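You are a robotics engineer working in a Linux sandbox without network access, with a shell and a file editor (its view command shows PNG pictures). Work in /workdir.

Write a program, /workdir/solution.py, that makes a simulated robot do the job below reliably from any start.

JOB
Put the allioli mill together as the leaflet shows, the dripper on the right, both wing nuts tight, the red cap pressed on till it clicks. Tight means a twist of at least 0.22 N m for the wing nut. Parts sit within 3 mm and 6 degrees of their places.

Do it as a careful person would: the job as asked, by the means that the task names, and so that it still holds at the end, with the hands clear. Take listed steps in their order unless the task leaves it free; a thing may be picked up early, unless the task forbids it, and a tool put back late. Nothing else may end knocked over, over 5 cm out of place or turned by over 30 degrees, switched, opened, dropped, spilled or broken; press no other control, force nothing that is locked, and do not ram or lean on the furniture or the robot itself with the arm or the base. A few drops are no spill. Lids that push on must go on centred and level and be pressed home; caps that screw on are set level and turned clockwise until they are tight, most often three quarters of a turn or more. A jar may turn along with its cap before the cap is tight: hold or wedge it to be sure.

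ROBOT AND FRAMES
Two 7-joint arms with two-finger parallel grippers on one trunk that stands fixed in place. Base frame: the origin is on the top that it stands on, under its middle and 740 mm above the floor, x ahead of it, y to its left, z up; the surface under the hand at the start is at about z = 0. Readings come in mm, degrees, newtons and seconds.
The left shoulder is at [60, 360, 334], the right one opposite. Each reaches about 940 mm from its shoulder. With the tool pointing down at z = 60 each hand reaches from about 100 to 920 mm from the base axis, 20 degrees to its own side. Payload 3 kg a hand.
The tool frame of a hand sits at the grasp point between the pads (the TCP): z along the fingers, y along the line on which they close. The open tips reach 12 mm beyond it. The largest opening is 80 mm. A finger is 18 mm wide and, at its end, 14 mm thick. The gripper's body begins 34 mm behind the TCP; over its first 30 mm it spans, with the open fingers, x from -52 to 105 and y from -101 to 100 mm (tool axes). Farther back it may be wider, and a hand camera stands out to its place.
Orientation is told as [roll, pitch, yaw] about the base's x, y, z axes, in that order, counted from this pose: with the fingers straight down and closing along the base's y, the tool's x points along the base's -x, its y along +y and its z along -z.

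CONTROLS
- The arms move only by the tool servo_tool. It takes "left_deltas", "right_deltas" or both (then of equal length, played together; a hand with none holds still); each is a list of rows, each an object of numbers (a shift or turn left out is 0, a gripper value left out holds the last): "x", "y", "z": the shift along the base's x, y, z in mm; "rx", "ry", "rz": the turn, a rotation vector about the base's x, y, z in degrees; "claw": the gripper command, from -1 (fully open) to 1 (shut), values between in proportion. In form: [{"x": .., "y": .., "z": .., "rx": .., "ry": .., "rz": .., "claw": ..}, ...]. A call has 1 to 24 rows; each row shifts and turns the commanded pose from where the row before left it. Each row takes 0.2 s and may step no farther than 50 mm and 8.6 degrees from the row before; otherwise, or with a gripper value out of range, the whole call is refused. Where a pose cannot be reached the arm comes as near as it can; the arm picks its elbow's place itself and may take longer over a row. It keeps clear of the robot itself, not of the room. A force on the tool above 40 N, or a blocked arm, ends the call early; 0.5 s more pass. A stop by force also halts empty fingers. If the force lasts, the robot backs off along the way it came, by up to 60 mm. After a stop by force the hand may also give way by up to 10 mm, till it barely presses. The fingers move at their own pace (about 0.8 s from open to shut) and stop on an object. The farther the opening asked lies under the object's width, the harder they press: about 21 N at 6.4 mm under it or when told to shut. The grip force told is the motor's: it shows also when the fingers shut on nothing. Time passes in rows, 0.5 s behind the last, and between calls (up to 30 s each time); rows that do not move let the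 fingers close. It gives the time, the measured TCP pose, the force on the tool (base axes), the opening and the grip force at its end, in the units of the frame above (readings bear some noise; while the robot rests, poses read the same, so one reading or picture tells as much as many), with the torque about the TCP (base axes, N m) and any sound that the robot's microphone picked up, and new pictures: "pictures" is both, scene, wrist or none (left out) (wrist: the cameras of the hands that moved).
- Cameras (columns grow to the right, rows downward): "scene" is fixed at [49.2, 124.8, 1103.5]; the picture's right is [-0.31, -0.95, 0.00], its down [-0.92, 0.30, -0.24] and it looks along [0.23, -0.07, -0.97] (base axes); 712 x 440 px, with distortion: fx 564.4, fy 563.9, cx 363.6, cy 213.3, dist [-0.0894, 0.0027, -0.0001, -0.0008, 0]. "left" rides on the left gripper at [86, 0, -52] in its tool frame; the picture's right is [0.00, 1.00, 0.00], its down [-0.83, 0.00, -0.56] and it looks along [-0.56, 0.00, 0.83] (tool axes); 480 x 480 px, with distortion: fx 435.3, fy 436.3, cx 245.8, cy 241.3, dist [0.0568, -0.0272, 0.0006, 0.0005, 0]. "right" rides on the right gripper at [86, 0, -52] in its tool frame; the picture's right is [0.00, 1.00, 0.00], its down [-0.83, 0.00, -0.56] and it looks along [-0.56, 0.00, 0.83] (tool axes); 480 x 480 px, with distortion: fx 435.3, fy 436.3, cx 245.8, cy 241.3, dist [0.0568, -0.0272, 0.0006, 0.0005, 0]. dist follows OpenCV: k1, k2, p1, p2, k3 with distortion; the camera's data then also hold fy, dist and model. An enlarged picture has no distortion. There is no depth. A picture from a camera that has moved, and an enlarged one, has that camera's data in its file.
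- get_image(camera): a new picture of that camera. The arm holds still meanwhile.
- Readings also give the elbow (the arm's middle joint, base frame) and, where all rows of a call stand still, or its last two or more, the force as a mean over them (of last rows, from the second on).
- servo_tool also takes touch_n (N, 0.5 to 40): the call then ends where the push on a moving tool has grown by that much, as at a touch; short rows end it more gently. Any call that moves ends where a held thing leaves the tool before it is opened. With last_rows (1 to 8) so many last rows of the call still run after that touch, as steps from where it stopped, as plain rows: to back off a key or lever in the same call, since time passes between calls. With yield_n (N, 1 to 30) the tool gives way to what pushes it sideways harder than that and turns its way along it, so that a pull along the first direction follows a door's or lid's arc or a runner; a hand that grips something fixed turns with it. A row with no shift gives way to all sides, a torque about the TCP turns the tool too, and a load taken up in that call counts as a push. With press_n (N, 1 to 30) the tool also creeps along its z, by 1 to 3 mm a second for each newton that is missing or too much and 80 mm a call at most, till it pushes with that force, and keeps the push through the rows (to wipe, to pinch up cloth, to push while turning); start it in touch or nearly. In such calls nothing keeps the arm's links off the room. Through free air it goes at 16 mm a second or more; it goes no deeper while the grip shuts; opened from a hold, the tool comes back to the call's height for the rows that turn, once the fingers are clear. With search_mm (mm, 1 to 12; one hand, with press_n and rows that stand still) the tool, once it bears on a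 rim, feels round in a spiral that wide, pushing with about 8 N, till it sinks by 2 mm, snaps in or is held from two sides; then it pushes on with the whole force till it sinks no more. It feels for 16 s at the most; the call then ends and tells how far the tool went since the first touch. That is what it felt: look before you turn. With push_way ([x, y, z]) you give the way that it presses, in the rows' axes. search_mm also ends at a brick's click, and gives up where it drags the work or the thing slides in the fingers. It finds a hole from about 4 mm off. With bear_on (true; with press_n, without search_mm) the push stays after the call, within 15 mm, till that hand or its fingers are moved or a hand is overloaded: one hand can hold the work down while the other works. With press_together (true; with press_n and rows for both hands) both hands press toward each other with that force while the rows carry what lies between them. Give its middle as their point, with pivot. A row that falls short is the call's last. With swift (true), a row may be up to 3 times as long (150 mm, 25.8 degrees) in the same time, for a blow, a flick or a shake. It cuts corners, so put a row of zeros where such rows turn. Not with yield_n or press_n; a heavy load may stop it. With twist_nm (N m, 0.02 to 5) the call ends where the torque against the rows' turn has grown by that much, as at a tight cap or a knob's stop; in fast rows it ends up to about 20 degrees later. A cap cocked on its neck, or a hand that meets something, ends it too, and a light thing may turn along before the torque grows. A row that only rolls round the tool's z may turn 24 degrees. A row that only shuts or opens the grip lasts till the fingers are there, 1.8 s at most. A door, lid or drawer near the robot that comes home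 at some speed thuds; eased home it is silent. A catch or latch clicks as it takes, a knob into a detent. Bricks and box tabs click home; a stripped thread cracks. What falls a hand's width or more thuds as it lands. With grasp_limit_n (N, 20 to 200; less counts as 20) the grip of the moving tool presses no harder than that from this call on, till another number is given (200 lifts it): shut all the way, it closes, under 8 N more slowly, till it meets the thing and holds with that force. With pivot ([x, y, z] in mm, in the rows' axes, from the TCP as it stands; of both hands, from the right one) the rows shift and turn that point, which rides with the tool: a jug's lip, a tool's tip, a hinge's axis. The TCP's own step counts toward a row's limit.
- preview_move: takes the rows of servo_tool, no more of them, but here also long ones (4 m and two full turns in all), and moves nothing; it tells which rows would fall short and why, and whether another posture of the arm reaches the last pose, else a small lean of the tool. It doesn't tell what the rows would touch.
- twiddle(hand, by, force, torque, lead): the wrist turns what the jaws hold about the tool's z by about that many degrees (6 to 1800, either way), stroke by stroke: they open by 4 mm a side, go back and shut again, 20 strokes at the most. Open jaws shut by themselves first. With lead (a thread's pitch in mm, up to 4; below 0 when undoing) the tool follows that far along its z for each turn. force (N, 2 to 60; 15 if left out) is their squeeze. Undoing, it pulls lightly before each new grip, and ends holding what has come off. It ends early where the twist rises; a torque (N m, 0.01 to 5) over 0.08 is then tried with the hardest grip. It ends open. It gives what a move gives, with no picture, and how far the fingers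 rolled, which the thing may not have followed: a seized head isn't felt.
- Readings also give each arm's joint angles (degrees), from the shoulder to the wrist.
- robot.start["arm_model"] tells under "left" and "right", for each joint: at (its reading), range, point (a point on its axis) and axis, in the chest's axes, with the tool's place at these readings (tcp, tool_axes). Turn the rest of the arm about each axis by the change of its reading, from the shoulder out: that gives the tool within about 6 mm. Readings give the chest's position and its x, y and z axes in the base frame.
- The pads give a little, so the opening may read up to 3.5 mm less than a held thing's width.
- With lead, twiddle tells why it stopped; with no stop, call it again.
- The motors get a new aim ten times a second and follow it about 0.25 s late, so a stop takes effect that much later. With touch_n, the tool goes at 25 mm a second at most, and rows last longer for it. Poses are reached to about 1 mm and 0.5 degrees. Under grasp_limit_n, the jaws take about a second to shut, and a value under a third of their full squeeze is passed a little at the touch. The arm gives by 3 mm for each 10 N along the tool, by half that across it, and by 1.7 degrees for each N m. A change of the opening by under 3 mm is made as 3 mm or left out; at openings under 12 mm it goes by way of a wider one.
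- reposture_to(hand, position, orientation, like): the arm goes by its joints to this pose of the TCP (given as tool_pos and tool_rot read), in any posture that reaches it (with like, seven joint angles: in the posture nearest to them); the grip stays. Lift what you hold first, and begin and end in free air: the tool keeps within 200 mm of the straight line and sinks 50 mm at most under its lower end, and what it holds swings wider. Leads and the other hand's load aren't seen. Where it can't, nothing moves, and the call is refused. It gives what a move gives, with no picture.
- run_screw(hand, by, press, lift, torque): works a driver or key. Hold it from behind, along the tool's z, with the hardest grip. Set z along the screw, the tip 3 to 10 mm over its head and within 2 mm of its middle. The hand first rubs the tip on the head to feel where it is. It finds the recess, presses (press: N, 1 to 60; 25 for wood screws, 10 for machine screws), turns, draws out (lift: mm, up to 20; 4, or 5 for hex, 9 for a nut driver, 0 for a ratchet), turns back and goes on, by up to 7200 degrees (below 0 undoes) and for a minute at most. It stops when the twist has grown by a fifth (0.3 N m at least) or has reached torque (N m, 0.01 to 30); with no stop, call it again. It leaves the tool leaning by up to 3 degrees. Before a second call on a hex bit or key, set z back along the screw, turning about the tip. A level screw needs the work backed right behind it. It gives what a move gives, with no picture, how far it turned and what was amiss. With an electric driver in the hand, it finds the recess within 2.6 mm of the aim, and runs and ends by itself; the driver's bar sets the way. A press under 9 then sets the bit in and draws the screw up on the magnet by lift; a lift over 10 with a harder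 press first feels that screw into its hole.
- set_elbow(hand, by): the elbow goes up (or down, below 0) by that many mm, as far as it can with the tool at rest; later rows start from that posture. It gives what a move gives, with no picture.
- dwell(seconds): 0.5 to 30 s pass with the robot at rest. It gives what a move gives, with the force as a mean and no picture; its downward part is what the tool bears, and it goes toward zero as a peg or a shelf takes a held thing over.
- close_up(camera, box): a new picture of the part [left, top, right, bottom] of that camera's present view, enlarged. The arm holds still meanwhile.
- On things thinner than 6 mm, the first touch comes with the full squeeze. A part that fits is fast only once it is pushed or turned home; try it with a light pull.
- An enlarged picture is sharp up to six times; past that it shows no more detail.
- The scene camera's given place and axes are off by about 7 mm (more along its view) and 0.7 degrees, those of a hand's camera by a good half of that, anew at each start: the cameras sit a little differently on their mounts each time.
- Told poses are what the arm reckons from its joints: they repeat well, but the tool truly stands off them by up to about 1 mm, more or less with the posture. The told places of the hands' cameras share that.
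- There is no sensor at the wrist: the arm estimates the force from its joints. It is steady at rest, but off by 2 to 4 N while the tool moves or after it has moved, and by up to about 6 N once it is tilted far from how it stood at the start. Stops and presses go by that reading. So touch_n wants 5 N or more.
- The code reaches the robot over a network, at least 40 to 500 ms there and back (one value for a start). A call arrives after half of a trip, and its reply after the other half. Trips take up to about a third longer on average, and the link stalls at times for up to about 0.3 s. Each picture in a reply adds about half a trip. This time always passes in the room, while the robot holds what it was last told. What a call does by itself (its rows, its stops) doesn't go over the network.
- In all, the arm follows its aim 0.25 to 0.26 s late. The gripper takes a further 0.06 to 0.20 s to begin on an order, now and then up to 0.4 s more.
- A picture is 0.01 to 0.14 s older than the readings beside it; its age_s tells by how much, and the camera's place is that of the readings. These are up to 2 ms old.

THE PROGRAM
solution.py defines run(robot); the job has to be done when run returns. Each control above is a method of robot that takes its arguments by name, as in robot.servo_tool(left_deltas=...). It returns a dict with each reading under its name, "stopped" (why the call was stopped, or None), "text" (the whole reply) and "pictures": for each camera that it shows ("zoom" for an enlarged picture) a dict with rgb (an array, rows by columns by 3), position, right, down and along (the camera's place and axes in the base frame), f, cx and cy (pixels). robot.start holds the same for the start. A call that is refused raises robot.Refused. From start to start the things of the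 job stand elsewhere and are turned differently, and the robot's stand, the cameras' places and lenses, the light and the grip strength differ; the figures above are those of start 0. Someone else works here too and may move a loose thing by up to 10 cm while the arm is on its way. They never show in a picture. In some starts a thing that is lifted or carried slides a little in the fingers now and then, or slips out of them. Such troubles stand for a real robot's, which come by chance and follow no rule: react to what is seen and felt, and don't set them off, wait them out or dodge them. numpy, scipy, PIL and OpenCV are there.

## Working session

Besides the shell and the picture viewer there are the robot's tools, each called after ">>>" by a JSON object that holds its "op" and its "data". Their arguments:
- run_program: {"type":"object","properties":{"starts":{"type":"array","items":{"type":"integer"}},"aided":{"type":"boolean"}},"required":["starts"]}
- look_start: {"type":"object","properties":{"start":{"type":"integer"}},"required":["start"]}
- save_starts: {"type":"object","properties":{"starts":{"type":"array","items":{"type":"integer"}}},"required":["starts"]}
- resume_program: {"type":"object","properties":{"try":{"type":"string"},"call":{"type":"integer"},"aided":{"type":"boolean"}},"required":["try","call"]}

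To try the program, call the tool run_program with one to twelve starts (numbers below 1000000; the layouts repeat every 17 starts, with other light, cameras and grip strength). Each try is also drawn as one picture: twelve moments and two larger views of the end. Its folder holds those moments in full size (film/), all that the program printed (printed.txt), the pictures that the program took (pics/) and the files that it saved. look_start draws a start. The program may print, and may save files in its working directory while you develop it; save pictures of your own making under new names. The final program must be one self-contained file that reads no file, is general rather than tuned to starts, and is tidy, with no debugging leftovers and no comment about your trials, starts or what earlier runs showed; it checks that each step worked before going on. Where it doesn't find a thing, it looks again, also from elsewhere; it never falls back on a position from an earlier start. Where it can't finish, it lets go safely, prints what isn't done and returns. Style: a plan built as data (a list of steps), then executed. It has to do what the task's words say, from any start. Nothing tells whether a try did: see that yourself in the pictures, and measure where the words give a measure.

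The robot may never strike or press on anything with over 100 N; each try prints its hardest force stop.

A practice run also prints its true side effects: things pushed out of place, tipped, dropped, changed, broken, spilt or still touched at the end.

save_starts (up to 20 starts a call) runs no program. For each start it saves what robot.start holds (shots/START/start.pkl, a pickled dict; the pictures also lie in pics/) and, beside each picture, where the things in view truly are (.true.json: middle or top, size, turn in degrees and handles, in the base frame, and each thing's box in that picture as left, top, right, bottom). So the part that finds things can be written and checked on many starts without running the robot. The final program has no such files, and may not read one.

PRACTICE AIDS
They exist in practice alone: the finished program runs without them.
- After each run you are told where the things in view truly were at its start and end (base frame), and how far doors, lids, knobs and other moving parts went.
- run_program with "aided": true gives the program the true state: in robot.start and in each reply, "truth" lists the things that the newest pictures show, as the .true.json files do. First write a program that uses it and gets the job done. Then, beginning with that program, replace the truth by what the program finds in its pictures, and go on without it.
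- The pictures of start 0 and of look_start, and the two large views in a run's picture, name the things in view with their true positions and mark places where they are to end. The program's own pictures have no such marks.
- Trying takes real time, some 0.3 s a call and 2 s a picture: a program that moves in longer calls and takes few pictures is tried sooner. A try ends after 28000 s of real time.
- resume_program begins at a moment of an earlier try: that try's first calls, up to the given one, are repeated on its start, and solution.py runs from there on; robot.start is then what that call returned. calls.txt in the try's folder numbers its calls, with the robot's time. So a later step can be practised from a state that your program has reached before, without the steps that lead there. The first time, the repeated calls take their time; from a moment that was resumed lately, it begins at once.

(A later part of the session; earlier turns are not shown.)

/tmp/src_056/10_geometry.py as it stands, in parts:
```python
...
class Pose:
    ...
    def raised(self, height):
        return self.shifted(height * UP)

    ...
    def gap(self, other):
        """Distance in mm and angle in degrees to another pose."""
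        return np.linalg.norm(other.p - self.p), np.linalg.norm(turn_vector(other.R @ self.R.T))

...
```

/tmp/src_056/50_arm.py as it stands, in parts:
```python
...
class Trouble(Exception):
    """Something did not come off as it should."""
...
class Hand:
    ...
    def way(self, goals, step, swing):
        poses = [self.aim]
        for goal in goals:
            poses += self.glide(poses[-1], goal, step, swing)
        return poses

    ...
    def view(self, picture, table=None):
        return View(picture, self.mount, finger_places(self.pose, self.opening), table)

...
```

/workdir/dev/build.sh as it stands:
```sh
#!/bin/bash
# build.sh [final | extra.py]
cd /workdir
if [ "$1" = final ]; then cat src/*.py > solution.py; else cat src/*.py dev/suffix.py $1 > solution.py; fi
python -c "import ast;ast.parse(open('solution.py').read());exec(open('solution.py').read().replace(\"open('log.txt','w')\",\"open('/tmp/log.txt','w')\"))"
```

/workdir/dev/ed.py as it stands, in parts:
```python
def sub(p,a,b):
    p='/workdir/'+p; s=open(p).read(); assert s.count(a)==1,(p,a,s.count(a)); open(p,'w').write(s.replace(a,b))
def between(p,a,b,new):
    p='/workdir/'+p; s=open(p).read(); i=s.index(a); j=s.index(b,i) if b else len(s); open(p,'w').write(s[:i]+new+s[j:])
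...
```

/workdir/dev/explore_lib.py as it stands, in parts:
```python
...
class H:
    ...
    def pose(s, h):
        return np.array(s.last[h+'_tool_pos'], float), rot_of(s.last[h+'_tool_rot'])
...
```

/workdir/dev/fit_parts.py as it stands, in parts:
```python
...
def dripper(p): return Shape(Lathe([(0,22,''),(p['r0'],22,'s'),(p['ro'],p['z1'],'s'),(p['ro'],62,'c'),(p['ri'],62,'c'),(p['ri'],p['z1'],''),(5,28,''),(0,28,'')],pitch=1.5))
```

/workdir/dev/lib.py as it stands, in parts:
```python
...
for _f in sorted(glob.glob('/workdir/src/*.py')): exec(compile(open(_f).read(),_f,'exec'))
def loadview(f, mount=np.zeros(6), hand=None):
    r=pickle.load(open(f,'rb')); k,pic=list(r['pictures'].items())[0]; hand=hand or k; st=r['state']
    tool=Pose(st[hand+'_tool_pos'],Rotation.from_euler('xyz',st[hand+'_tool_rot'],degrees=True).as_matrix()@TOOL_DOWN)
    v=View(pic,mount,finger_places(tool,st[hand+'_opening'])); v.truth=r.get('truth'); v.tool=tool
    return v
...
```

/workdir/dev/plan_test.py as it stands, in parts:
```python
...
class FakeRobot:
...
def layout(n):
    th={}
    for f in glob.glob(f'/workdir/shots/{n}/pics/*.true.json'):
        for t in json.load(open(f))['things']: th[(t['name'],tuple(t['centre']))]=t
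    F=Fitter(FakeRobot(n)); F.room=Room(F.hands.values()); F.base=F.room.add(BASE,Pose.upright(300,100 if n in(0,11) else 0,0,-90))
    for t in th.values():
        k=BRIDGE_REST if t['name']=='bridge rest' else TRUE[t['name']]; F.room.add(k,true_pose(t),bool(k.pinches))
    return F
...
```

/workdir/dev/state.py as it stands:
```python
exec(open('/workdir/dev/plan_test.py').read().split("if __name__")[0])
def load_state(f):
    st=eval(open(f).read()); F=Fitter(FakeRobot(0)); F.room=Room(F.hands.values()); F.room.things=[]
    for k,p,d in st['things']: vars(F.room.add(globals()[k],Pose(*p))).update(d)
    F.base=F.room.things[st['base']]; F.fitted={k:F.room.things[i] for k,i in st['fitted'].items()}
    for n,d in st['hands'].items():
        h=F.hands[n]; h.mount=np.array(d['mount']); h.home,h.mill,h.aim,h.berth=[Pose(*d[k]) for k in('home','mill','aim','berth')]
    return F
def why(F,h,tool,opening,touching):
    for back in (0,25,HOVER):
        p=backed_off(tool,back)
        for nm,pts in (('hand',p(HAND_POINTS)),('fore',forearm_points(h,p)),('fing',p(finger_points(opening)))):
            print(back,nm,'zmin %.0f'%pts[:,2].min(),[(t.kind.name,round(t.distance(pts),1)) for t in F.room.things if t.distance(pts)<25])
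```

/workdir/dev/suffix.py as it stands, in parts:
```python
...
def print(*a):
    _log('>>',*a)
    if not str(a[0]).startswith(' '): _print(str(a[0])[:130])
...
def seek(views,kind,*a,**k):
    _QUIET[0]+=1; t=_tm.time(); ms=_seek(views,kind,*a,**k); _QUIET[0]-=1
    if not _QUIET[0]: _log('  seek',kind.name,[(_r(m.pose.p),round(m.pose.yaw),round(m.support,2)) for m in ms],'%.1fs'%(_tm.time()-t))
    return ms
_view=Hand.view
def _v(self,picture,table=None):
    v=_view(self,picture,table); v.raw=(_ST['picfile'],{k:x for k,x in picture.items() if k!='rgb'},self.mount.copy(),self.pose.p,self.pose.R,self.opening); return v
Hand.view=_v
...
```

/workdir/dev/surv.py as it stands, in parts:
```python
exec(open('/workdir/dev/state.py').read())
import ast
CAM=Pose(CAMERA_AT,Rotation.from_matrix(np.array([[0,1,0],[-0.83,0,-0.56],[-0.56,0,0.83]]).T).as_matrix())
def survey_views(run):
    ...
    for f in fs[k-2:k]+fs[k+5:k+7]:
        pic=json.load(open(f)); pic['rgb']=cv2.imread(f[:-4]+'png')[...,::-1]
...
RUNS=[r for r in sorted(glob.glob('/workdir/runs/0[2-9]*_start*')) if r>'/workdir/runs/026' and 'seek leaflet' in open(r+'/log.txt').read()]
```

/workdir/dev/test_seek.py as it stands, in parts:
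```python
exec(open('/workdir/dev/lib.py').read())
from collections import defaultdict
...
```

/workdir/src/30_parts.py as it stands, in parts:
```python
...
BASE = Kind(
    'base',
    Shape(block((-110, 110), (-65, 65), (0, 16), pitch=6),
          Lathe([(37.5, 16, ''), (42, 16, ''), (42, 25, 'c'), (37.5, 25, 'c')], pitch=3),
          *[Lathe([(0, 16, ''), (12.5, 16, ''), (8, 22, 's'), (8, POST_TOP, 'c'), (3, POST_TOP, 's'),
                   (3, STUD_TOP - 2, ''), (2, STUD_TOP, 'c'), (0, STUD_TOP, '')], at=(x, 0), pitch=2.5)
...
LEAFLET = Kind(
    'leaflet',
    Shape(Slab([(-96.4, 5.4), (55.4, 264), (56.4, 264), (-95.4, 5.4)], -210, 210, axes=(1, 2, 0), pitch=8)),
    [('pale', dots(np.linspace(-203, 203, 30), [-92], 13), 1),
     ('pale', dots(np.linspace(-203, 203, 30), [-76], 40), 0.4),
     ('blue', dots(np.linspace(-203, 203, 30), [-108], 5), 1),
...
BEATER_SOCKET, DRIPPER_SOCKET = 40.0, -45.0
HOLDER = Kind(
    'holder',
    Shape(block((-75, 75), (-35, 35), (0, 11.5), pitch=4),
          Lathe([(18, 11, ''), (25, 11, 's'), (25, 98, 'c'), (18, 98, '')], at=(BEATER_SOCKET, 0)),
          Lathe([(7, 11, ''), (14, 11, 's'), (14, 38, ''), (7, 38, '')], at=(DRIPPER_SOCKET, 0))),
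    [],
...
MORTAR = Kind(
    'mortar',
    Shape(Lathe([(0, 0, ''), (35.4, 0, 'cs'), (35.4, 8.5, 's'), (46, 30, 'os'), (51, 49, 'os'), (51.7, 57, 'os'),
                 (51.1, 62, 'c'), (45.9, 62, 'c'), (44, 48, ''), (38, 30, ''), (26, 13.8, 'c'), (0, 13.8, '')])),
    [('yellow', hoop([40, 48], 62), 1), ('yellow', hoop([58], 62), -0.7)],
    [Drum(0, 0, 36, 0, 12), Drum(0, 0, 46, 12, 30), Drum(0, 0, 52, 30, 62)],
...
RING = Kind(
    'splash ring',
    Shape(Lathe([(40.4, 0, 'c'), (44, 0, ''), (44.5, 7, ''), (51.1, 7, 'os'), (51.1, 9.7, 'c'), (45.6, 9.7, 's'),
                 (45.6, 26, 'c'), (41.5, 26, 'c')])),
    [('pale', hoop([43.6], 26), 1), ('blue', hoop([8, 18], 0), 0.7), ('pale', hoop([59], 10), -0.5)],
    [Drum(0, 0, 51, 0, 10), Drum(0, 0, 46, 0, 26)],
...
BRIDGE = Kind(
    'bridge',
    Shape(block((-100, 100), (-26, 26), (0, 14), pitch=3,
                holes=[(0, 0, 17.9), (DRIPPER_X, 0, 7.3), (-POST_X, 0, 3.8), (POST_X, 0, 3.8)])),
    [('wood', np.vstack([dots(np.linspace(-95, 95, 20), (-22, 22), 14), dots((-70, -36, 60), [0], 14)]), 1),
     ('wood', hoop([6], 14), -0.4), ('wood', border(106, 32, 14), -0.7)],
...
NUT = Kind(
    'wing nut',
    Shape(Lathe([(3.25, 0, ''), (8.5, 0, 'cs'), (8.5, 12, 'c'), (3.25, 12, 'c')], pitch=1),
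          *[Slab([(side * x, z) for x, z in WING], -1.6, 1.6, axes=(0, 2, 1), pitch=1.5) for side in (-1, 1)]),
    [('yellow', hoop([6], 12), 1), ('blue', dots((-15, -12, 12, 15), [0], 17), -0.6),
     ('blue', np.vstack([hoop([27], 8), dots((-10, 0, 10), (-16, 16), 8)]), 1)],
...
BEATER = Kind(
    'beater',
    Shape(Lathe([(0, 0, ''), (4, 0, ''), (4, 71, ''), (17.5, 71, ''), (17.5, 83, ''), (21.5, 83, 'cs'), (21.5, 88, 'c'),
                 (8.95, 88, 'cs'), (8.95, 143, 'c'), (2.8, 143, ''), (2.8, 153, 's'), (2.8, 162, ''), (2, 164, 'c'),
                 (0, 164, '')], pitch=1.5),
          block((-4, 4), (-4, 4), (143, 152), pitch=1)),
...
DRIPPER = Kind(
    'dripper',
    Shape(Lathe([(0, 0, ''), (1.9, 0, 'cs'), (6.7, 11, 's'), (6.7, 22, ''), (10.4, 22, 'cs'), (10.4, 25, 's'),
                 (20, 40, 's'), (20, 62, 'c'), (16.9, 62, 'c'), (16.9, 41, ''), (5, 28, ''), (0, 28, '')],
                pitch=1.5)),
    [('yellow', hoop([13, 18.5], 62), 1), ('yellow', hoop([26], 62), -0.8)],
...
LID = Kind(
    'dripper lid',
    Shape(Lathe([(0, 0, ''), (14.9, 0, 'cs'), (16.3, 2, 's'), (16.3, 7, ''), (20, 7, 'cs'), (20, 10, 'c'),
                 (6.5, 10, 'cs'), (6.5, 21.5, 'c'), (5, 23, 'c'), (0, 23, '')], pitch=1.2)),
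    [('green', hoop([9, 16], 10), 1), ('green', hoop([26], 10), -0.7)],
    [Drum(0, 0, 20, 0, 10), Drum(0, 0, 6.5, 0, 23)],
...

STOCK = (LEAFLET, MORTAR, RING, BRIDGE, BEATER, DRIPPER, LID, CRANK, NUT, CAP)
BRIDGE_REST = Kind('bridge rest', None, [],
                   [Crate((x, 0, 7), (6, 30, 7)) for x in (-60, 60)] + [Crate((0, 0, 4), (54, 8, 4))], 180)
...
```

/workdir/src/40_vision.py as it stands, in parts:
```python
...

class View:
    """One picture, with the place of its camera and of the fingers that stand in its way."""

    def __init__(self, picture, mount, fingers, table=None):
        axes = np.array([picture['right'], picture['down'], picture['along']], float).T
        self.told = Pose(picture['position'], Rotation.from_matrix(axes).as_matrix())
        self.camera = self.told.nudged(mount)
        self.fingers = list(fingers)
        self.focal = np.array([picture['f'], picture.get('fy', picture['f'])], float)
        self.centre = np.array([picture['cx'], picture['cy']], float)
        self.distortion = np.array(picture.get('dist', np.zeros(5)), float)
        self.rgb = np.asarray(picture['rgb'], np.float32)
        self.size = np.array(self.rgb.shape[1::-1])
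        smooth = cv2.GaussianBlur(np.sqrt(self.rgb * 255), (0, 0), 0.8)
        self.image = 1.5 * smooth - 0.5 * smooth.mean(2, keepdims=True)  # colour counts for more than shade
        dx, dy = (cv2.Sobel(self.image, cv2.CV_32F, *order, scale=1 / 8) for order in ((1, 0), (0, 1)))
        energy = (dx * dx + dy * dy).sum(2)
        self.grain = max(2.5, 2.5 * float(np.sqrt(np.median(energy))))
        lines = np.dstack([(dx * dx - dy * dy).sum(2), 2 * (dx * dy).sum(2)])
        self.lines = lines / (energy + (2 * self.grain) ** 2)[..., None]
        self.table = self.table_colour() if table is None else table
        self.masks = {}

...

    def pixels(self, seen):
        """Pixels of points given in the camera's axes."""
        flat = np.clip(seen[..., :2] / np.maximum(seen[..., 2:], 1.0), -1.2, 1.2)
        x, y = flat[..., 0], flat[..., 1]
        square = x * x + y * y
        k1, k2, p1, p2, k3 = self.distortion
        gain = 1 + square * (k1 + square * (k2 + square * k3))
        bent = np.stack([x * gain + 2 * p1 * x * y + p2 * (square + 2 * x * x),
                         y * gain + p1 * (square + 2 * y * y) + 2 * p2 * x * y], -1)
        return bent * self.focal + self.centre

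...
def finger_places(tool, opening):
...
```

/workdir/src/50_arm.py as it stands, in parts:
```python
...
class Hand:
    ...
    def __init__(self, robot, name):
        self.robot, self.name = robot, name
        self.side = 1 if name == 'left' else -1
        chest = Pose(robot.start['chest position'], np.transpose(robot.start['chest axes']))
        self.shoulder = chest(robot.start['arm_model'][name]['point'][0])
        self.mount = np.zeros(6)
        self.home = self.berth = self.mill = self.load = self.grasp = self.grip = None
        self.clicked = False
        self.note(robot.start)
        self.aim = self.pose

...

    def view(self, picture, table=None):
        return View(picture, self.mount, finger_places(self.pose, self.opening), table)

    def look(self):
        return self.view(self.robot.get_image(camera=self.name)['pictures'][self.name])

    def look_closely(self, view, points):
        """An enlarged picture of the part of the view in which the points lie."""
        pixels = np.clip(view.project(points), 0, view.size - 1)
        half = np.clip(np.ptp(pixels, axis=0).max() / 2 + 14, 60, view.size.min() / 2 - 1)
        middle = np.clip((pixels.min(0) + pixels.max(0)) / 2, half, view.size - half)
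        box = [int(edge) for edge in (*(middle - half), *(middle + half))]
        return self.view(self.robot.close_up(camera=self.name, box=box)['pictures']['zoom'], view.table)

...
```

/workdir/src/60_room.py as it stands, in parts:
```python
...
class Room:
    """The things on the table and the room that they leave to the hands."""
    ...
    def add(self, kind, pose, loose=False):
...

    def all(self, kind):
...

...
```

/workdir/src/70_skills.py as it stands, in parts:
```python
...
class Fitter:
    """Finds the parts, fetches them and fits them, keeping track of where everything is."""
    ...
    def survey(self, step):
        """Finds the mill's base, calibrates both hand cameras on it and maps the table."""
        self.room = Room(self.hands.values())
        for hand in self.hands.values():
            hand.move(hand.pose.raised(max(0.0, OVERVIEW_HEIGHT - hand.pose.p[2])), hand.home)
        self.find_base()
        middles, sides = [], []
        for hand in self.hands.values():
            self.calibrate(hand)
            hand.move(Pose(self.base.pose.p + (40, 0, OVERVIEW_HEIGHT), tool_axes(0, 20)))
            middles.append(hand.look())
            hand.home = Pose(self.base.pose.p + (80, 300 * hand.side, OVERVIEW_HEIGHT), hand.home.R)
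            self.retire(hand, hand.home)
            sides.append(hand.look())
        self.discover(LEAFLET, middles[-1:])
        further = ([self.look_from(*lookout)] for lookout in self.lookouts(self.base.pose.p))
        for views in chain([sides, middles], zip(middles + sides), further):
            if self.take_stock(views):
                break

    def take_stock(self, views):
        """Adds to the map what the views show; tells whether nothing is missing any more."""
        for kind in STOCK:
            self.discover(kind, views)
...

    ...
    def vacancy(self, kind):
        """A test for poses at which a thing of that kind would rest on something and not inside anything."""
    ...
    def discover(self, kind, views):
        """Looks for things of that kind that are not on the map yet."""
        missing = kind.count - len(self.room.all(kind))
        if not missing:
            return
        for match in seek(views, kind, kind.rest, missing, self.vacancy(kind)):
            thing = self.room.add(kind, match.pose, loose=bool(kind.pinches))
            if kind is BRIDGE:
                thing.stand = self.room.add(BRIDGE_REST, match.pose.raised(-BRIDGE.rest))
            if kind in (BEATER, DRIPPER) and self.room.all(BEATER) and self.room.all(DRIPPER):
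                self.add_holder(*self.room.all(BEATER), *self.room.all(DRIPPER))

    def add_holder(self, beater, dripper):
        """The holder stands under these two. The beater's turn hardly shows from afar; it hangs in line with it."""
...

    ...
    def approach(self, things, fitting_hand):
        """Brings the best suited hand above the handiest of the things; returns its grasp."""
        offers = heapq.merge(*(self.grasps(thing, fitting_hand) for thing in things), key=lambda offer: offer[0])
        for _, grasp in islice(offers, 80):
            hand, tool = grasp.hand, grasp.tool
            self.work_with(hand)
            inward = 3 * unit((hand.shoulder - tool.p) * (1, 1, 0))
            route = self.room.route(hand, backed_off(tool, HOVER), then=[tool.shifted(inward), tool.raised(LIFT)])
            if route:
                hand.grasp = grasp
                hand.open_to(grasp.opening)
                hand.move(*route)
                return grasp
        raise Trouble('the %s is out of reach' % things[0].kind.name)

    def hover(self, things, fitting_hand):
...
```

```bash
cd /workdir; cp -r src /tmp/src_057; cat > /tmp/e.py <<'E'
exec(open('/workdir/dev/ed.py').read())
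sub(V,'''class View:
    """One picture, with the place of its camera and of the fingers that stand in its way."""

    def __init__(self, picture, mount, fingers, table=None):''','''def blueness(colours):
    return np.log((colours[..., 2] + 20) / (colours[..., 0] + 20))


def table_colour(rgb, last=None):
    """The table serves as the grey card. It is the bluest thing in a camera's first overview, and keeps that hue."""
    colours = cv2.GaussianBlur(np.asarray(rgb, np.float32), (0, 0), 0.8)[::3, ::3].reshape(-1, 3)
    bluest = np.percentile(blueness(colours), 90) if last is None else blueness(last)
    table = colours[blueness(colours) > bluest - 0.1]
    return np.median(table, 0) if len(table) > 500 else last


class View:
    """One picture, with the table's colour in it, the place of its camera and the fingers that stand in its way."""

    def __init__(self, picture, mount, fingers, table):''')
between(V,"        self.table = self.table_colour() if","    def pixels(self, seen):","""        self.table, self.masks = table, {}

""")
sub(A,'''    def view(self, picture, table=None):
        return View(picture, self.mount, finger_places(self.pose, self.opening), table)

    def look(self):
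        return self.view(self.robot.get_image(camera=self.name)['pictures'][self.name])
''','''    def view(self, picture):
        return View(picture, self.mount, finger_places(self.pose, self.opening), self.table)

    def look(self):
        picture = self.robot.get_image(camera=self.name)['pictures'][self.name]
        self.table = table_colour(picture['rgb'], self.table)
        return self.view(picture)
''')
sub(A,"['pictures']['zoom'], view.table)","['pictures']['zoom'])")
sub(A,"self.home = self.berth = self.mill = self.load = self.grasp = self.grip = None","self.home = self.berth = self.mill = self.table = self.load = self.grasp = self.grip = None")
sub(K,'''        self.discover(LEAFLET, middles[-1:])
''','''        for view in middles + sides:
            self.discover(LEAFLET, [view])
''')
sub(K,'''            if self.take_stock(views):
                break
''','''            if self.take_stock(views):
                break
        for kind in (LEAFLET, HOLDER):
            if not self.room.all(kind):
                raise Trouble('the %s was not found' % kind.name)
''')
sub(K,'''        for match in seek(views, kind, kind.rest, missing, self.vacancy(kind)):
            thing = self.room.add(kind, match.pose, loose=bool(kind.pinches))
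            if kind is BRIDGE:
                thing.stand = self.room.add(BRIDGE_REST, match.pose.raised(-BRIDGE.rest))
            if kind in (BEATER, DRIPPER) and self.room.all(BEATER) and self.room.all(DRIPPER):
                self.add_holder(*self.room.all(BEATER), *self.room.all(DRIPPER))
''','''        vacant, drippers = self.vacancy(kind), self.room.all(DRIPPER)

        def beside_dripper(pose):
            return any(abs(pose.gap(dripper.pose)[0] - BEATER_SOCKET + DRIPPER_SOCKET) < 12 for dripper in drippers)

        for match in seek(views, kind, kind.rest, missing, beside_dripper if kind is BEATER else vacant):
            thing = self.room.add(kind, match.pose, loose=bool(kind.pinches))
            if kind is BRIDGE:
                thing.stand = self.room.add(BRIDGE_REST, match.pose.raised(-BRIDGE.rest))
            if kind is BEATER:
                self.add_holder(thing, *drippers)
''')
sub(P,"STOCK = (LEAFLET, MORTAR, RING, BRIDGE, BEATER, DRIPPER, LID","STOCK = (LEAFLET, MORTAR, RING, BRIDGE, DRIPPER, BEATER, LID")
sub(K,'''        raise Trouble('the %s is out of reach' % things[0].kind.name)
''','''        for thing in things:
            thing.lost = True
        raise Trouble('the %s is out of reach' % things[0].kind.name)
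''')
# dev
sub('dev/suffix.py',"def _v(self,picture,table=None):\n    v=_view(self,picture,table)","def _v(self,picture):\n    v=_view(self,picture)")
sub('dev/lib.py',"def loadview(f,","_View=View\ndef View(pic,mount,fingers,table=None): return _View(pic,mount,fingers,table_colour(pic['rgb']) if table is None else table)\ndef loadview(f,")
E
python /tmp/e.py; awk 'length>120' src/*.py; sed -n 20,52p src/40_vision.py; cat dev/test_seek.py | head -30
```

```text
def blueness(colours):
    return np.log((colours[..., 2] + 20) / (colours[..., 0] + 20))


def table_colour(rgb, last=None):
    """The table serves as the grey card. It is the bluest thing in a camera's first overview, and keeps that hue."""
    colours = cv2.GaussianBlur(np.asarray(rgb, np.float32), (0, 0), 0.8)[::3, ::3].reshape(-1, 3)
    bluest = np.percentile(blueness(colours), 90) if last is None else blueness(last)
    table = colours[blueness(colours) > bluest - 0.1]
    return np.median(table, 0) if len(table) > 500 else last


class View:
    """One picture, with the table's colour in it, the place of its camera and the fingers that stand in its way."""

    def __init__(self, picture, mount, fingers, table):
        axes = np.array([picture['right'], picture['down'], picture['along']], float).T
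        self.told = Pose(picture['position'], Rotation.from_matrix(axes).as_matrix())
        self.camera = self.told.nudged(mount)
        self.fingers = list(fingers)
        self.focal = np.array([picture['f'], picture.get('fy', picture['f'])], float)
        self.centre = np.array([picture['cx'], picture['cy']], float)
        self.distortion = np.array(picture.get('dist', np.zeros(5)), float)
        self.rgb = np.asarray(picture['rgb'], np.float32)
        self.size = np.array(self.rgb.shape[1::-1])
        smooth = cv2.GaussianBlur(np.sqrt(self.rgb * 255), (0, 0), 0.8)
        self.image = 1.5 * smooth - 0.5 * smooth.mean(2, keepdims=True)  # colour counts for more than shade
        dx, dy = (cv2.Sobel(self.image, cv2.CV_32F, *order, scale=1 / 8) for order in ((1, 0), (0, 1)))
        energy = (dx * dx + dy * dy).sum(2)
        self.grain = max(2.5, 2.5 * float(np.sqrt(np.median(energy))))
        lines = np.dstack([(dx * dx - dy * dy).sum(2), 2 * (dx * dy).sum(2)])
        self.lines = lines / (energy + (2 * self.grain) ** 2)[..., None]
exec(open('/workdir/dev/lib.py').read())
from collections import defaultdict
res=defaultdict(list); T=defaultdict(float)
files=sorted(glob.glob(sys.argv[1]))
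for f in files:
    v=loadview(f); c=v.camera; mid=c.p-c.R[:,2]*c.p[2]/c.R[2,2]
    for kind in KINDS:
        t=time.time(); ms=seek(v,kind,mid if kind is not LEAFLET else (600,mid[1]),280,2 if kind is NUT else 1); T[kind.name]+=time.time()-t
        tr=[true_pose(th) for th in v.truth if TRUE.get(th['name']) is kind]
        if kind is BASE:
            if ms: res['base'].append((f[-16:-4],ms[0].pose.p[:2].round(),round(ms[0].pose.yaw),round(ms[0].support,2)))
            continue
        for p in tr:
            P=p(kind.tints[0][1]); vis=1-v.covered(P).mean()
            hit=[m for m in ms if m.pose.gap(p)[0]<14]
            if hit: res[kind.name].append((hit[0].support,hit[0].pose.gap(p)[0],abs(wrap(hit[0].pose.yaw-p.yaw,90 if kind is BEATER else kind.period)) if kind.period else 0))
            elif vis>0.8: print('MISS',f[-16:-4],kind.name,round(vis,2),p.p)
        for m in ms:
            if all(m.pose.gap(p)[0]>=14 for p in tr): print('FALSE',f[-16:-4],kind.name,m.pose.p.round(),round(m.support,2),m.seen,[p.p.round() for p in tr])
for k,a in res.items():
    if k=='base': print([(x[0],x[1].tolist(),x[2],x[3]) for x in a if 'l1' in x[0]]); continue
    a=np.array(a); print('%-12s n=%d support %s dist %s yaw %s t=%.2f'%(k,len(a),np.percentile(a[:,0],[0,10,50]).round(2),np.percentile(a[:,1],[50,100]).round(1),np.percentile(a[:,2],[50,90,100]).round(1),T[k]/len(files)))
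```

```bash
cd /workdir; cat > dev/surv_test.py <<'E'
exec(open('/workdir/dev/surv.py').read())
cv2.setNumThreads(1)
for s in sys.argv[1:]:
    rs=[r for r in RUNS if r.endswith('start'+s)]
    if not rs: continue
    views,base=survey_views(rs[0]); T=layout(int(s)%17); t=time.time()
    F=Fitter(FakeRobot(0)); F.room=Room(F.hands.values()); F.base=F.room.add(BASE,base)
    middles,sides=[views[0],views[2]],[views[1],views[3]]
    for v in middles+sides: F.discover(LEAFLET,[v])
    for n,vs in enumerate(chain([sides,middles],zip(middles+sides))):
        if F.take_stock(vs): break
    out=[]
    for k in STOCK+(HOLDER,):
        if len(F.room.all(k))<k.count: out.append('MISSING '+k.name)
        for th in F.room.all(k):
            d=min([th.pose.gap(o.pose)[0] for o in T.room.all(k)] or [-1])
            if d>6: out.append('%s off %.0f'%(k.name,d))
    print(s,'passes',n+1,'%.0fs'%(time.time()-t),out,flush=True)
E
export OMP_NUM_THREADS=1 OPENBLAS_NUM_THREADS=1
python dev/surv_test.py 264 226 267 224 222 108 232 205 256 239 270 257 > /tmp/a.txt 2>&1 & python dev/surv_test.py 263 211 126 106 244 115 259 271 229 258 250 262 > /tmp/b.txt 2>&1; wait; cat /tmp/a.txt /tmp/b.txt
```

```text
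264 passes 1 5s []
226 passes 1 6s []
267 passes 1 5s []
224 passes 1 5s []
222 passes 1 5s []
108 passes 1 5s []
232 passes 1 6s []
205 passes 1 5s []
256 passes 1 5s []
239 passes 1 5s []
270 passes 1 5s []
257 passes 1 6s []
263 passes 1 5s []
211 passes 1 7s []
126 passes 1 5s []
106 passes 1 5s []
244 passes 1 6s []
115 passes 1 5s ['wing nut off 288']
259 passes 1 6s []
271 passes 1 5s []
229 passes 1 4s []
258 passes 1 6s []
250 passes 1 5s []
262 passes 1 6s []
```

```bash
cd /workdir; export OMP_NUM_THREADS=1 OPENBLAS_NUM_THREADS=1
ALL=$(ls -d runs/0[3-9]*_start* | sed 's/.*start//' | sort -un); A=$(echo "$ALL" | awk 'NR%2'); B=$(echo "$ALL" | awk 'NR%2==0')
python dev/surv_test.py $A > /tmp/a.txt 2>&1 & python dev/surv_test.py $B > /tmp/b.txt 2>&1; wait; cat /tmp/a.txt /tmp/b.txt | wc -l; cat /tmp/a.txt /tmp/b.txt | grep -v "passes 1 .*\[\]"
python - <<'E'
exec(open('/workdir/dev/surv.py').read())
T=layout(115%17); print([t.pose.p for t in T.room.all(NUT)])
E
grep "seek wing" runs/*_start115/log.txt | head
```

```text
76
252 passes 1 4s ['wing nut off 198']
268 passes 1 3s ['wing nut off 290']
133 passes 1 5s ['wing nut off 199']
217 passes 1 6s ['wing nut off 289']
251 passes 1 4s ['wing nut off 289']
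269 passes 6 4s ['wing nut off 202']
[array([ 432., -108.,    0.])]
[ 32    50]   seek wing nut [([149.9, -49.1, 0.0], 54, np.float32(0.89)), ([432.7, -107.5, 0.0], 128, np.float32(0.88))] 1.6s
```

```bash
cd /workdir; python - <<'E'
exec(open('/workdir/dev/surv.py').read())
print([t.pose.p for t in layout(14).room.all(NUT)])
E
grep "seek" runs/056_start269/log.txt | head -30 | cut -c1-150; dev/build.sh; rm -rf /tmp/src_058; cp -r src /tmp/src_058
```

```text
[array([ 427., -159.,    0.])]
[  4     7]   seek base [([300.6, -4.1, 0.0], 90, np.float32(0.91))] 2.4s
[ 34    52]   seek leaflet [([585.2, 60.1, 0.0], -89, np.float32(1.0))] 2.8s
[ 34    52]   seek mortar [([238.7, 215.7, 0.0], 0, np.float32(0.91))] 3.2s
[ 34    52]   seek splash ring [([269.7, 377.2, 0.0], 0, np.float32(0.93))] 5.5s
[ 34    52]   seek bridge [([428.7, 276.7, 14.0], -98, np.float32(0.77))] 8.9s
[ 34    52]   seek beater [([495.7, -314.3, 15.0], 94, np.float32(0.89))] 7.6s
[ 34    52]   seek dripper [] 0.8s
[ 34    52]   seek dripper lid [([322.8, -260.3, 0.0], 0, np.float32(0.9))] 1.3s
[ 34    52]   seek crank [([254.4, -418.0, 0.0], -117, np.float32(0.8))] 2.9s
[ 34    52]   seek wing nut [([225.3, -162.3, 0.0], 74, np.float32(0.8)), ([424.6, -158.1, 0.0], 132, np.float32(0.78))] 8.6s
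[ 34    52]   seek red cap [([379.9, -215.2, 0.0], 0, np.float32(0.74))] 1.2s
[ 34    52]   seek dripper [([497.9, -230.1, 16.0], 0, np.float32(0.68))] 0.8s
```

>>> {"op": "run_program", "data": {"starts": [264,274,275,276,277,278,279,280,281,282,283,284]}}

```text
start 264: the program ran to its end; ended at 916 s after 560 calls; force stops 0; side effects: none; picture: runs/058_start264/film.png
truly, at the start (base frame, mm): small yellow mortar middle [312.0, 212.0, 31.0], turned -85.0 degrees; splash ring middle [353.0, 362.0, 13.0], turned -112.0 degrees; mill bridge middle [515.0, 276.0, 21.0], turned -57.0 degrees; amber oil dripper middle [402.0, -226.0, 47.0], turned -88.0 degrees; dripper lid middle [314.0, -263.0, 12.0], turned -92.0 degrees; beater middle [405.0, -311.0, 97.0], turned -88.0 degrees; green crank middle [315.0, -346.0, 20.0], turned -138.0 degrees; wing nut middle [189.0, -125.0, 11.0], turned -78.0 degrees; wing nut middle [237.0, -179.0, 11.0], turned -76.0 degrees; red hub cap middle [242.0, -339.0, 9.0], turned -80.0 degrees; beater holder middle [404.0, -271.0, 49.0], turned -88.0 degrees; allioli mill leaflet middle [585.0, -91.0, 133.0], turned -82.0 degrees; bridge rest middle [515.0, 276.0, 7.0], turned -57.0 degrees
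truly, at the end (base frame, mm): small yellow mortar middle [300.0, 0.0, 49.0], turned -100.0 degrees; splash ring middle [300.0, -1.0, 86.0], turned -127.0 degrees; mill bridge middle [300.0, 0.0, 113.0], turned -90.0 degrees; amber oil dripper middle [300.0, -35.0, 129.0], turned -58.0 degrees; dripper lid middle [300.0, -35.0, 164.0], turned -168.0 degrees; beater middle [300.0, 0.0, 119.0], turned -90.0 degrees; green crank middle [299.0, 24.0, 200.0], turned -90.0 degrees; wing nut middle [300.0, -85.0, 131.0], turned 112.0 degrees; wing nut middle [300.0, 85.0, 131.0], turned -50.0 degrees; red hub cap middle [300.0, 0.0, 200.0], turned -170.0 degrees
The mill is put together.

start 274: the program ran to its end; ended at 784 s after 484 calls; force stops 0; side effects: none; picture: runs/058_start274/film.png
truly, at the start (base frame, mm): small yellow mortar middle [203.0, 205.0, 31.0], turned -86.0 degrees; splash ring middle [277.0, 366.0, 13.0], turned -86.0 degrees; mill bridge middle [423.0, 317.0, 21.0], turned -93.0 degrees; amber oil dripper middle [417.0, -235.0, 47.0], turned -87.0 degrees; dripper lid middle [306.0, -265.0, 12.0], turned -96.0 degrees; beater middle [422.0, -320.0, 97.0], turned -87.0 degrees; green crank middle [242.0, -388.0, 20.0], turned -106.0 degrees; wing nut middle [252.0, -227.0, 11.0], turned -80.0 degrees; wing nut middle [202.0, -157.0, 11.0], turned -77.0 degrees; red hub cap middle [188.0, -327.0, 9.0], turned -84.0 degrees; allioli mill leaflet middle [590.0, 20.0, 133.0], turned -88.0 degrees; beater holder middle [419.0, -280.0, 49.0], turned -87.0 degrees
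truly, at the end (base frame, mm): small yellow mortar middle [300.0, 1.0, 49.0], turned -87.0 degrees; splash ring middle [300.0, 0.0, 86.0], turned -145.0 degrees; mill bridge middle [300.0, 1.0, 113.0], turned -90.0 degrees; amber oil dripper middle [300.0, -35.0, 129.0], turned -57.0 degrees; dripper lid middle [300.0, -34.0, 164.0], turned -21.0 degrees; beater middle [300.0, 1.0, 119.0], turned -89.0 degrees; green crank middle [300.0, 25.0, 200.0], turned -90.0 degrees; wing nut middle [300.0, 85.0, 131.0], turned 164.0 degrees; wing nut middle [300.0, -85.0, 131.0], turned -56.0 degrees; red hub cap middle [300.0, 1.0, 200.0], turned -173.0 degrees
The mill is put together.

start 275: the program ran to its end; ended at 761 s after 464 calls; force stops 0; side effects: none; picture: runs/058_start275/film.png
truly, at the start (base frame, mm): small yellow mortar middle [226.0, 226.0, 31.0], turned -80.0 degrees; splash ring middle [223.0, 378.0, 13.0], turned -79.0 degrees; mill bridge middle [438.0, 266.0, 21.0], turned -87.0 degrees; amber oil dripper middle [474.0, -254.0, 47.0], turned -100.0 degrees; dripper lid middle [308.0, -289.0, 12.0], turned -97.0 degrees; beater middle [459.0, -337.0, 97.0], turned -100.0 degrees; green crank middle [359.0, -401.0, 20.0], turned -93.0 degrees; wing nut middle [210.0, -148.0, 11.0], turned -139.0 degrees; wing nut middle [451.0, -100.0, 11.0], turned -48.0 degrees; red hub cap middle [292.0, -187.0, 9.0], turned -71.0 degrees; allioli mill leaflet middle [602.0, 84.0, 133.0], turned -89.0 degrees; beater holder middle [466.0, -298.0, 49.0], turned -100.0 degrees; bridge rest middle [438.0, 266.0, 7.0], turned -87.0 degrees
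truly, at the end (base frame, mm): small yellow mortar middle [300.0, 0.0, 49.0], turned -95.0 degrees; splash ring middle [300.0, 0.0, 86.0], turned -171.0 degrees; mill bridge middle [300.0, 1.0, 113.0], turned -90.0 degrees; amber oil dripper middle [301.0, -35.0, 129.0], turned -72.0 degrees; dripper lid middle [301.0, -35.0, 164.0], turned -52.0 degrees; beater middle [300.0, 1.0, 119.0], turned -89.0 degrees; green crank middle [300.0, 25.0, 200.0], turned -90.0 degrees; wing nut middle [300.0, -85.0, 131.0], turned -41.0 degrees; wing nut middle [300.0, 85.0, 131.0], turned -126.0 degrees; red hub cap middle [300.0, 1.0, 200.0], turned -55.0 degrees
The mill is put together.

start 276: the program ran to its end; ended at 1256 s after 567 calls; force stops 0; side effects: none; picture: runs/058_start276/film.png
truly, at the start (base frame, mm): small yellow mortar middle [269.0, 182.0, 31.0], turned -86.0 degrees; splash ring middle [331.0, 390.0, 13.0], turned -57.0 degrees; mill bridge middle [468.0, 299.0, 21.0], turned -87.0 degrees; amber oil dripper middle [430.0, -215.0, 47.0], turned -88.0 degrees; dripper lid middle [326.0, -267.0, 12.0], turned -105.0 degrees; beater middle [433.0, -300.0, 97.0], turned -88.0 degrees; green crank middle [328.0, -372.0, 20.0], turned -143.0 degrees; wing nut middle [146.0, -89.0, 11.0], turned -108.0 degrees; wing nut middle [242.0, -211.0, 11.0], turned -37.0 degrees; red hub cap middle [176.0, -325.0, 9.0], turned -98.0 degrees; beater holder middle [431.0, -260.0, 49.0], turned -88.0 degrees; allioli mill leaflet middle [610.0, -56.0, 133.0], turned -92.0 degrees; bridge rest middle [468.0, 299.0, 7.0], turned -87.0 degrees
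truly, at the end (base frame, mm): small yellow mortar middle [300.0, 0.0, 49.0], turned -86.0 degrees; splash ring middle [301.0, 0.0, 86.0], turned -119.0 degrees; mill bridge middle [300.0, 0.0, 113.0], turned -90.0 degrees; amber oil dripper middle [300.0, -35.0, 129.0], turned -58.0 degrees; dripper lid middle [301.0, -35.0, 164.0], turned -135.0 degrees; beater middle [300.0, 1.0, 119.0], turned -90.0 degrees; green crank middle [301.0, 25.0, 200.0], turned -90.0 degrees; wing nut middle [300.0, 85.0, 131.0], turned -80.0 degrees; wing nut middle [300.0, -85.0, 131.0], turned 52.0 degrees; red hub cap middle [300.0, 1.0, 200.0], turned -113.0 degrees
left wing nut: the left hand was stopped: stopped in row 5 (left hand): the held thing left the tool; the commanded pose is now th
The mill is put together.

start 277: the program ran to its end; ended at 844 s after 457 calls; force stops 0; side effects: none; picture: runs/058_start277/film.png
truly, at the start (base frame, mm): small yellow mortar middle [222.0, 189.0, 31.0], turned -60.0 degrees; splash ring middle [251.0, 387.0, 13.0], turned -127.0 degrees; mill bridge middle [457.0, 294.0, 21.0], turned -98.0 degrees; amber oil dripper middle [454.0, -99.0, 47.0], turned -85.0 degrees; dripper lid middle [301.0, -288.0, 12.0], turned -81.0 degrees; beater middle [462.0, -183.0, 97.0], turned -85.0 degrees; green crank middle [370.0, -369.0, 20.0], turned -107.0 degrees; wing nut middle [191.0, -103.0, 11.0], turned -137.0 degrees; wing nut middle [363.0, -208.0, 11.0], turned -50.0 degrees; red hub cap middle [292.0, -233.0, 9.0], turned -64.0 degrees; allioli mill leaflet middle [619.0, 2.0, 133.0], turned -91.0 degrees; bridge rest middle [457.0, 294.0, 7.0], turned -98.0 degrees; beater holder middle [458.0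, -144.0, 49.0], turned -85.0 degrees
truly, at the end (base frame, mm): small yellow mortar middle [300.0, 0.0, 49.0], turned -45.0 degrees; splash ring middle [301.0, 0.0, 86.0], turned 172.0 degrees; mill bridge middle [301.0, 0.0, 113.0], turned -90.0 degrees; amber oil dripper middle [301.0, -36.0, 129.0], turned -85.0 degrees; dripper lid middle [302.0, -35.0, 164.0], turned -6.0 degrees; beater middle [301.0, 0.0, 119.0], turned -90.0 degrees; green crank middle [301.0, 24.0, 200.0], turned -90.0 degrees; wing nut middle [300.0, -85.0, 131.0], turned 132.0 degrees; wing nut middle [300.0, 85.0, 131.0], turned -73.0 degrees; red hub cap middle [301.0, 0.0, 200.0], turned -84.0 degrees
red cap: the right hand was stopped: stopped in row 15 (right hand): the held thing left the tool; the commanded pose is now the m
The mill is put together.

start 278: the program ran to its end; ended at 926 s after 560 calls; force stops 0; side effects: none; picture: runs/058_start278/film.png
truly, at the start (base frame, mm): small yellow mortar middle [298.0, 211.0, 31.0], turned -81.0 degrees; splash ring middle [326.0, 369.0, 13.0], turned -85.0 degrees; mill bridge middle [464.0, 301.0, 21.0], turned -81.0 degrees; amber oil dripper middle [421.0, -166.0, 47.0], turned -98.0 degrees; dripper lid middle [328.0, -272.0, 12.0], turned -105.0 degrees; beater middle [409.0, -250.0, 97.0], turned -98.0 degrees; green crank middle [323.0, -365.0, 20.0], turned -96.0 degrees; wing nut middle [188.0, -139.0, 11.0], turned -131.0 degrees; wing nut middle [298.0, -178.0, 11.0], turned -91.0 degrees; red hub cap middle [139.0, -268.0, 9.0], turned -93.0 degrees; allioli mill leaflet middle [593.0, -42.0, 133.0], turned -86.0 degrees; beater holder middle [415.0, -210.0, 49.0], turned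 -98.0 degrees
truly, at the end (base frame, mm): small yellow mortar middle [300.0, 0.0, 49.0], turned -97.0 degrees; splash ring middle [300.0, -1.0, 86.0], turned -147.0 degrees; mill bridge middle [300.0, 0.0, 113.0], turned -90.0 degrees; amber oil dripper middle [300.0, -36.0, 129.0], turned -99.0 degrees; dripper lid middle [301.0, -35.0, 164.0], turned -62.0 degrees; beater middle [300.0, 0.0, 119.0], turned -89.0 degrees; green crank middle [300.0, 24.0, 200.0], turned -89.0 degrees; wing nut middle [300.0, 85.0, 131.0], turned -35.0 degrees; wing nut middle [300.0, -85.0, 131.0], turned 162.0 degrees; red hub cap middle [300.0, 0.0, 200.0], turned -114.0 degrees
dripper lid: the left hand was stopped: stopped in row 8 (left hand): the held thing left the tool; the commanded pose is now the 
red cap: the red cap is out of reach
The mill is put together.

start 279: the program ran to its end; ended at 843 s after 470 calls; force stops 0; side effects: none; picture: runs/058_start279/film.png
truly, at the start (base frame, mm): small yellow mortar middle [241.0, 198.0, 31.0], turned -106.0 degrees; splash ring middle [312.0, 388.0, 13.0], turned -112.0 degrees; mill bridge middle [434.0, 250.0, 21.0], turned -89.0 degrees; amber oil dripper middle [453.0, -183.0, 47.0], turned -101.0 degrees; dripper lid middle [328.0, -157.0, 12.0], turned -73.0 degrees; beater middle [438.0, -266.0, 97.0], turned -101.0 degrees; green crank middle [391.0, -395.0, 20.0], turned -93.0 degrees; wing nut middle [145.0, -67.0, 11.0], turned -100.0 degrees; wing nut middle [357.0, -220.0, 11.0], turned -81.0 degrees; red hub cap middle [362.0, -271.0, 9.0], turned -127.0 degrees; beater holder middle [445.0, -227.0, 49.0], turned -101.0 degrees; allioli mill leaflet middle [613.0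, -35.0, 133.0], turned -90.0 degrees; bridge rest middle [434.0, 250.0, 7.0], turned -89.0 degrees
truly, at the end (base frame, mm): small yellow mortar middle [300.0, 0.0, 49.0], turned -168.0 degrees; splash ring middle [301.0, -1.0, 86.0], turned -80.0 degrees; mill bridge middle [300.0, 0.0, 113.0], turned -90.0 degrees; amber oil dripper middle [300.0, -36.0, 129.0], turned -72.0 degrees; dripper lid middle [300.0, -36.0, 164.0], turned -118.0 degrees; beater middle [300.0, -1.0, 119.0], turned -90.0 degrees; green crank middle [300.0, 24.0, 200.0], turned -90.0 degrees; wing nut middle [300.0, -85.0, 131.0], turned 163.0 degrees; wing nut middle [300.0, 85.0, 131.0], turned -129.0 degrees; red hub cap middle [300.0, -1.0, 200.0], turned 98.0 degrees
right wing nut: the right hand was stopped: stopped in row 9 (right hand): the held thing left the tool; the commanded pose is now
The mill is put together.

start 280: the program ran to its end; ended at 774 s after 451 calls; force stops 0; side effects: none; picture: runs/058_start280/film.png
truly, at the start (base frame, mm): small yellow mortar middle [320.0, 205.0, 31.0], turned -103.0 degrees; splash ring middle [245.0, 347.0, 13.0], turned -91.0 degrees; mill bridge middle [435.0, 234.0, 21.0], turned -91.0 degrees; amber oil dripper middle [417.0, -240.0, 47.0], turned -95.0 degrees; dripper lid middle [331.0, -176.0, 12.0], turned -108.0 degrees; beater middle [410.0, -325.0, 97.0], turned -95.0 degrees; green crank middle [280.0, -377.0, 20.0], turned -99.0 degrees; wing nut middle [255.0, -190.0, 11.0], turned -77.0 degrees; wing nut middle [421.0, -157.0, 11.0], turned -54.0 degrees; red hub cap middle [284.0, -267.0, 9.0], turned -109.0 degrees; allioli mill leaflet middle [612.0, 41.0, 133.0], turned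 -94.0 degrees; beater holder middle [413.0, -285.0, 49.0], turned -95.0 degrees; bridge rest middle [435.0, 234.0, 7.0], turned -91.0 degrees
truly, at the end (base frame, mm): small yellow mortar middle [300.0, 0.0, 49.0], turned -119.0 degrees; splash ring middle [300.0, 1.0, 86.0], turned -136.0 degrees; mill bridge middle [300.0, 0.0, 113.0], turned -90.0 degrees; amber oil dripper middle [300.0, -35.0, 129.0], turned -65.0 degrees; dripper lid middle [301.0, -35.0, 164.0], turned -94.0 degrees; beater middle [300.0, 1.0, 119.0], turned -90.0 degrees; green crank middle [300.0, 25.0, 200.0], turned -90.0 degrees; wing nut middle [300.0, -85.0, 131.0], turned -61.0 degrees; wing nut middle [300.0, 85.0, 131.0], turned 144.0 degrees; red hub cap middle [300.0, 1.0, 200.0], turned -94.0 degrees
The mill is put together.

start 281: the program ran to its end; ended at 1021 s after 508 calls; force stops 0; side effects: none; picture: runs/058_start281/film.png
truly, at the start (base frame, mm): small yellow mortar middle [312.0, 212.0, 31.0], turned -85.0 degrees; splash ring middle [354.0, 362.0, 13.0], turned -112.0 degrees; mill bridge middle [515.0, 275.0, 21.0], turned -57.0 degrees; amber oil dripper middle [402.0, -227.0, 47.0], turned -88.0 degrees; dripper lid middle [314.0, -263.0, 12.0], turned -92.0 degrees; beater middle [405.0, -311.0, 97.0], turned -88.0 degrees; green crank middle [315.0, -346.0, 20.0], turned -138.0 degrees; wing nut middle [189.0, -125.0, 11.0], turned -78.0 degrees; wing nut middle [237.0, -180.0, 11.0], turned -76.0 degrees; red hub cap middle [242.0, -340.0, 9.0], turned -80.0 degrees; allioli mill leaflet middle [585.0, -91.0, 133.0], turned -82.0 degrees; beater holder middle [404.0, -271.0, 49.0], turned -88.0 degrees; bridge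 rest middle [515.0, 275.0, 7.0], turned -57.0 degrees
truly, at the end (base frame, mm): small yellow mortar middle [300.0, 0.0, 49.0], turned -100.0 degrees; splash ring middle [299.0, -1.0, 86.0], turned -129.0 degrees; mill bridge middle [300.0, -1.0, 113.0], turned -90.0 degrees; amber oil dripper middle [300.0, -37.0, 129.0], turned -57.0 degrees; dripper lid middle [300.0, -37.0, 164.0], turned -92.0 degrees; beater middle [300.0, -1.0, 119.0], turned -90.0 degrees; green crank middle [300.0, 23.0, 200.0], turned -90.0 degrees; wing nut middle [300.0, -85.0, 131.0], turned 163.0 degrees; wing nut middle [300.0, 85.0, 131.0], turned -60.0 degrees; red hub cap middle [300.0, -1.0, 200.0], turned -169.0 degrees
The mill is put together.

start 282: the program ran to its end; ended at 904 s after 489 calls; force stops 0; side effects: none; picture: runs/058_start282/film.png
truly, at the start (base frame, mm): small yellow mortar middle [241.0, 202.0, 31.0], turned -93.0 degrees; splash ring middle [381.0, 306.0, 13.0], turned -86.0 degrees; mill bridge middle [502.0, 280.0, 21.0], turned -81.0 degrees; amber oil dripper middle [411.0, -278.0, 47.0], turned -95.0 degrees; dripper lid middle [211.0, -174.0, 12.0], turned -89.0 degrees; beater middle [403.0, -363.0, 97.0], turned -95.0 degrees; green crank middle [195.0, -255.0, 20.0], turned -125.0 degrees; wing nut middle [139.0, -119.0, 11.0], turned -116.0 degrees; wing nut middle [287.0, -205.0, 11.0], turned -95.0 degrees; red hub cap middle [339.0, -193.0, 9.0], turned -127.0 degrees; beater holder middle [407.0, -323.0, 49.0], turned -95.0 degrees; allioli mill leaflet middle [590.0, -54.0, 133.0], turned -88.0 degrees; bridge rest middle [502.0, 280.0, 7.0], turned -81.0 degrees
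truly, at the end (base frame, mm): small yellow mortar middle [300.0, 0.0, 49.0], turned -47.0 degrees; splash ring middle [300.0, 0.0, 86.0], turned -131.0 degrees; mill bridge middle [300.0, 0.0, 113.0], turned -90.0 degrees; amber oil dripper middle [300.0, -35.0, 129.0], turned -65.0 degrees; dripper lid middle [300.0, -35.0, 164.0], turned -166.0 degrees; beater middle [300.0, 0.0, 119.0], turned -90.0 degrees; green crank middle [301.0, 24.0, 200.0], turned -90.0 degrees; wing nut middle [300.0, -85.0, 131.0], turned 169.0 degrees; wing nut middle [300.0, 85.0, 131.0], turned -124.0 degrees; red hub cap middle [300.0, 0.0, 200.0], turned -111.0 degrees
The mill is put together.

start 283: the program ran to its end; ended at 873 s after 452 calls; force stops 0; side effects: none; picture: runs/058_start283/film.png
truly, at the start (base frame, mm): small yellow mortar middle [298.0, 315.0, 31.0], turned -102.0 degrees; splash ring middle [211.0, 457.0, 13.0], turned -76.0 degrees; mill bridge middle [423.0, 352.0, 21.0], turned -84.0 degrees; amber oil dripper middle [411.0, -117.0, 47.0], turned -61.0 degrees; dripper lid middle [324.0, -187.0, 12.0], turned -104.0 degrees; beater middle [453.0, -192.0, 97.0], turned -61.0 degrees; green crank middle [185.0, -200.0, 20.0], turned -98.0 degrees; wing nut middle [140.0, 35.0, 11.0], turned -122.0 degrees; wing nut middle [254.0, -82.0, 11.0], turned -70.0 degrees; red hub cap middle [265.0, -167.0, 9.0], turned -121.0 degrees; allioli mill leaflet middle [599.0, 171.0, 133.0], turned -84.0 degrees; bridge rest middle [423.0, 352.0, 7.0], turned -84.0 degrees; beater holder middle [433.0, -157.0, 49.0], turned -61.0 degrees
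truly, at the end (base frame, mm): small yellow mortar middle [301.0, 100.0, 49.0], turned -72.0 degrees; splash ring middle [301.0, 100.0, 86.0], turned -166.0 degrees; mill bridge middle [300.0, 99.0, 113.0], turned -90.0 degrees; amber oil dripper middle [300.0, 64.0, 129.0], turned -61.0 degrees; dripper lid middle [300.0, 64.0, 164.0], turned -60.0 degrees; beater middle [300.0, 99.0, 119.0], turned -90.0 degrees; green crank middle [301.0, 123.0, 200.0], turned -90.0 degrees; wing nut middle [300.0, 15.0, 131.0], turned 156.0 degrees; wing nut middle [300.0, 185.0, 131.0], turned 101.0 degrees; red hub cap middle [300.0, 99.0, 200.0], turned -91.0 degrees
The mill is put together.

start 284: the program ran to its end; ended at 794 s after 477 calls; force stops 0; side effects: none; picture: runs/058_start284/film.png
truly, at the start (base frame, mm): small yellow mortar middle [302.0, 191.0, 31.0], turned -81.0 degrees; splash ring middle [265.0, 369.0, 13.0], turned -84.0 degrees; mill bridge middle [427.0, 306.0, 21.0], turned -97.0 degrees; amber oil dripper middle [422.0, -126.0, 47.0], turned -108.0 degrees; dripper lid middle [303.0, -293.0, 12.0], turned -111.0 degrees; beater middle [395.0, -207.0, 97.0], turned -108.0 degrees; green crank middle [420.0, -392.0, 20.0], turned -130.0 degrees; wing nut middle [249.0, -205.0, 11.0], turned -107.0 degrees; wing nut middle [291.0, -174.0, 11.0], turned -86.0 degrees; allioli mill leaflet middle [607.0, 83.0, 133.0], turned -91.0 degrees; beater holder middle [407.0, -169.0, 49.0], turned -108.0 degrees
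truly, at the end (base frame, mm): small yellow mortar middle [300.0, 0.0, 49.0], turned -96.0 degrees; splash ring middle [301.0, 0.0, 86.0], turned -158.0 degrees; mill bridge middle [300.0, 0.0, 113.0], turned -90.0 degrees; amber oil dripper middle [301.0, -36.0, 129.0], turned -123.0 degrees; dripper lid middle [302.0, -36.0, 164.0], turned -141.0 degrees; beater middle [301.0, 0.0, 119.0], turned -90.0 degrees; green crank middle [301.0, 24.0, 200.0], turned -90.0 degrees; wing nut middle [300.0, 85.0, 131.0], turned -14.0 degrees; wing nut middle [300.0, -85.0, 131.0], turned 142.0 degrees; red hub cap middle [301.0, 0.0, 200.0], turned -9.0 degrees
The mill is put together.
```

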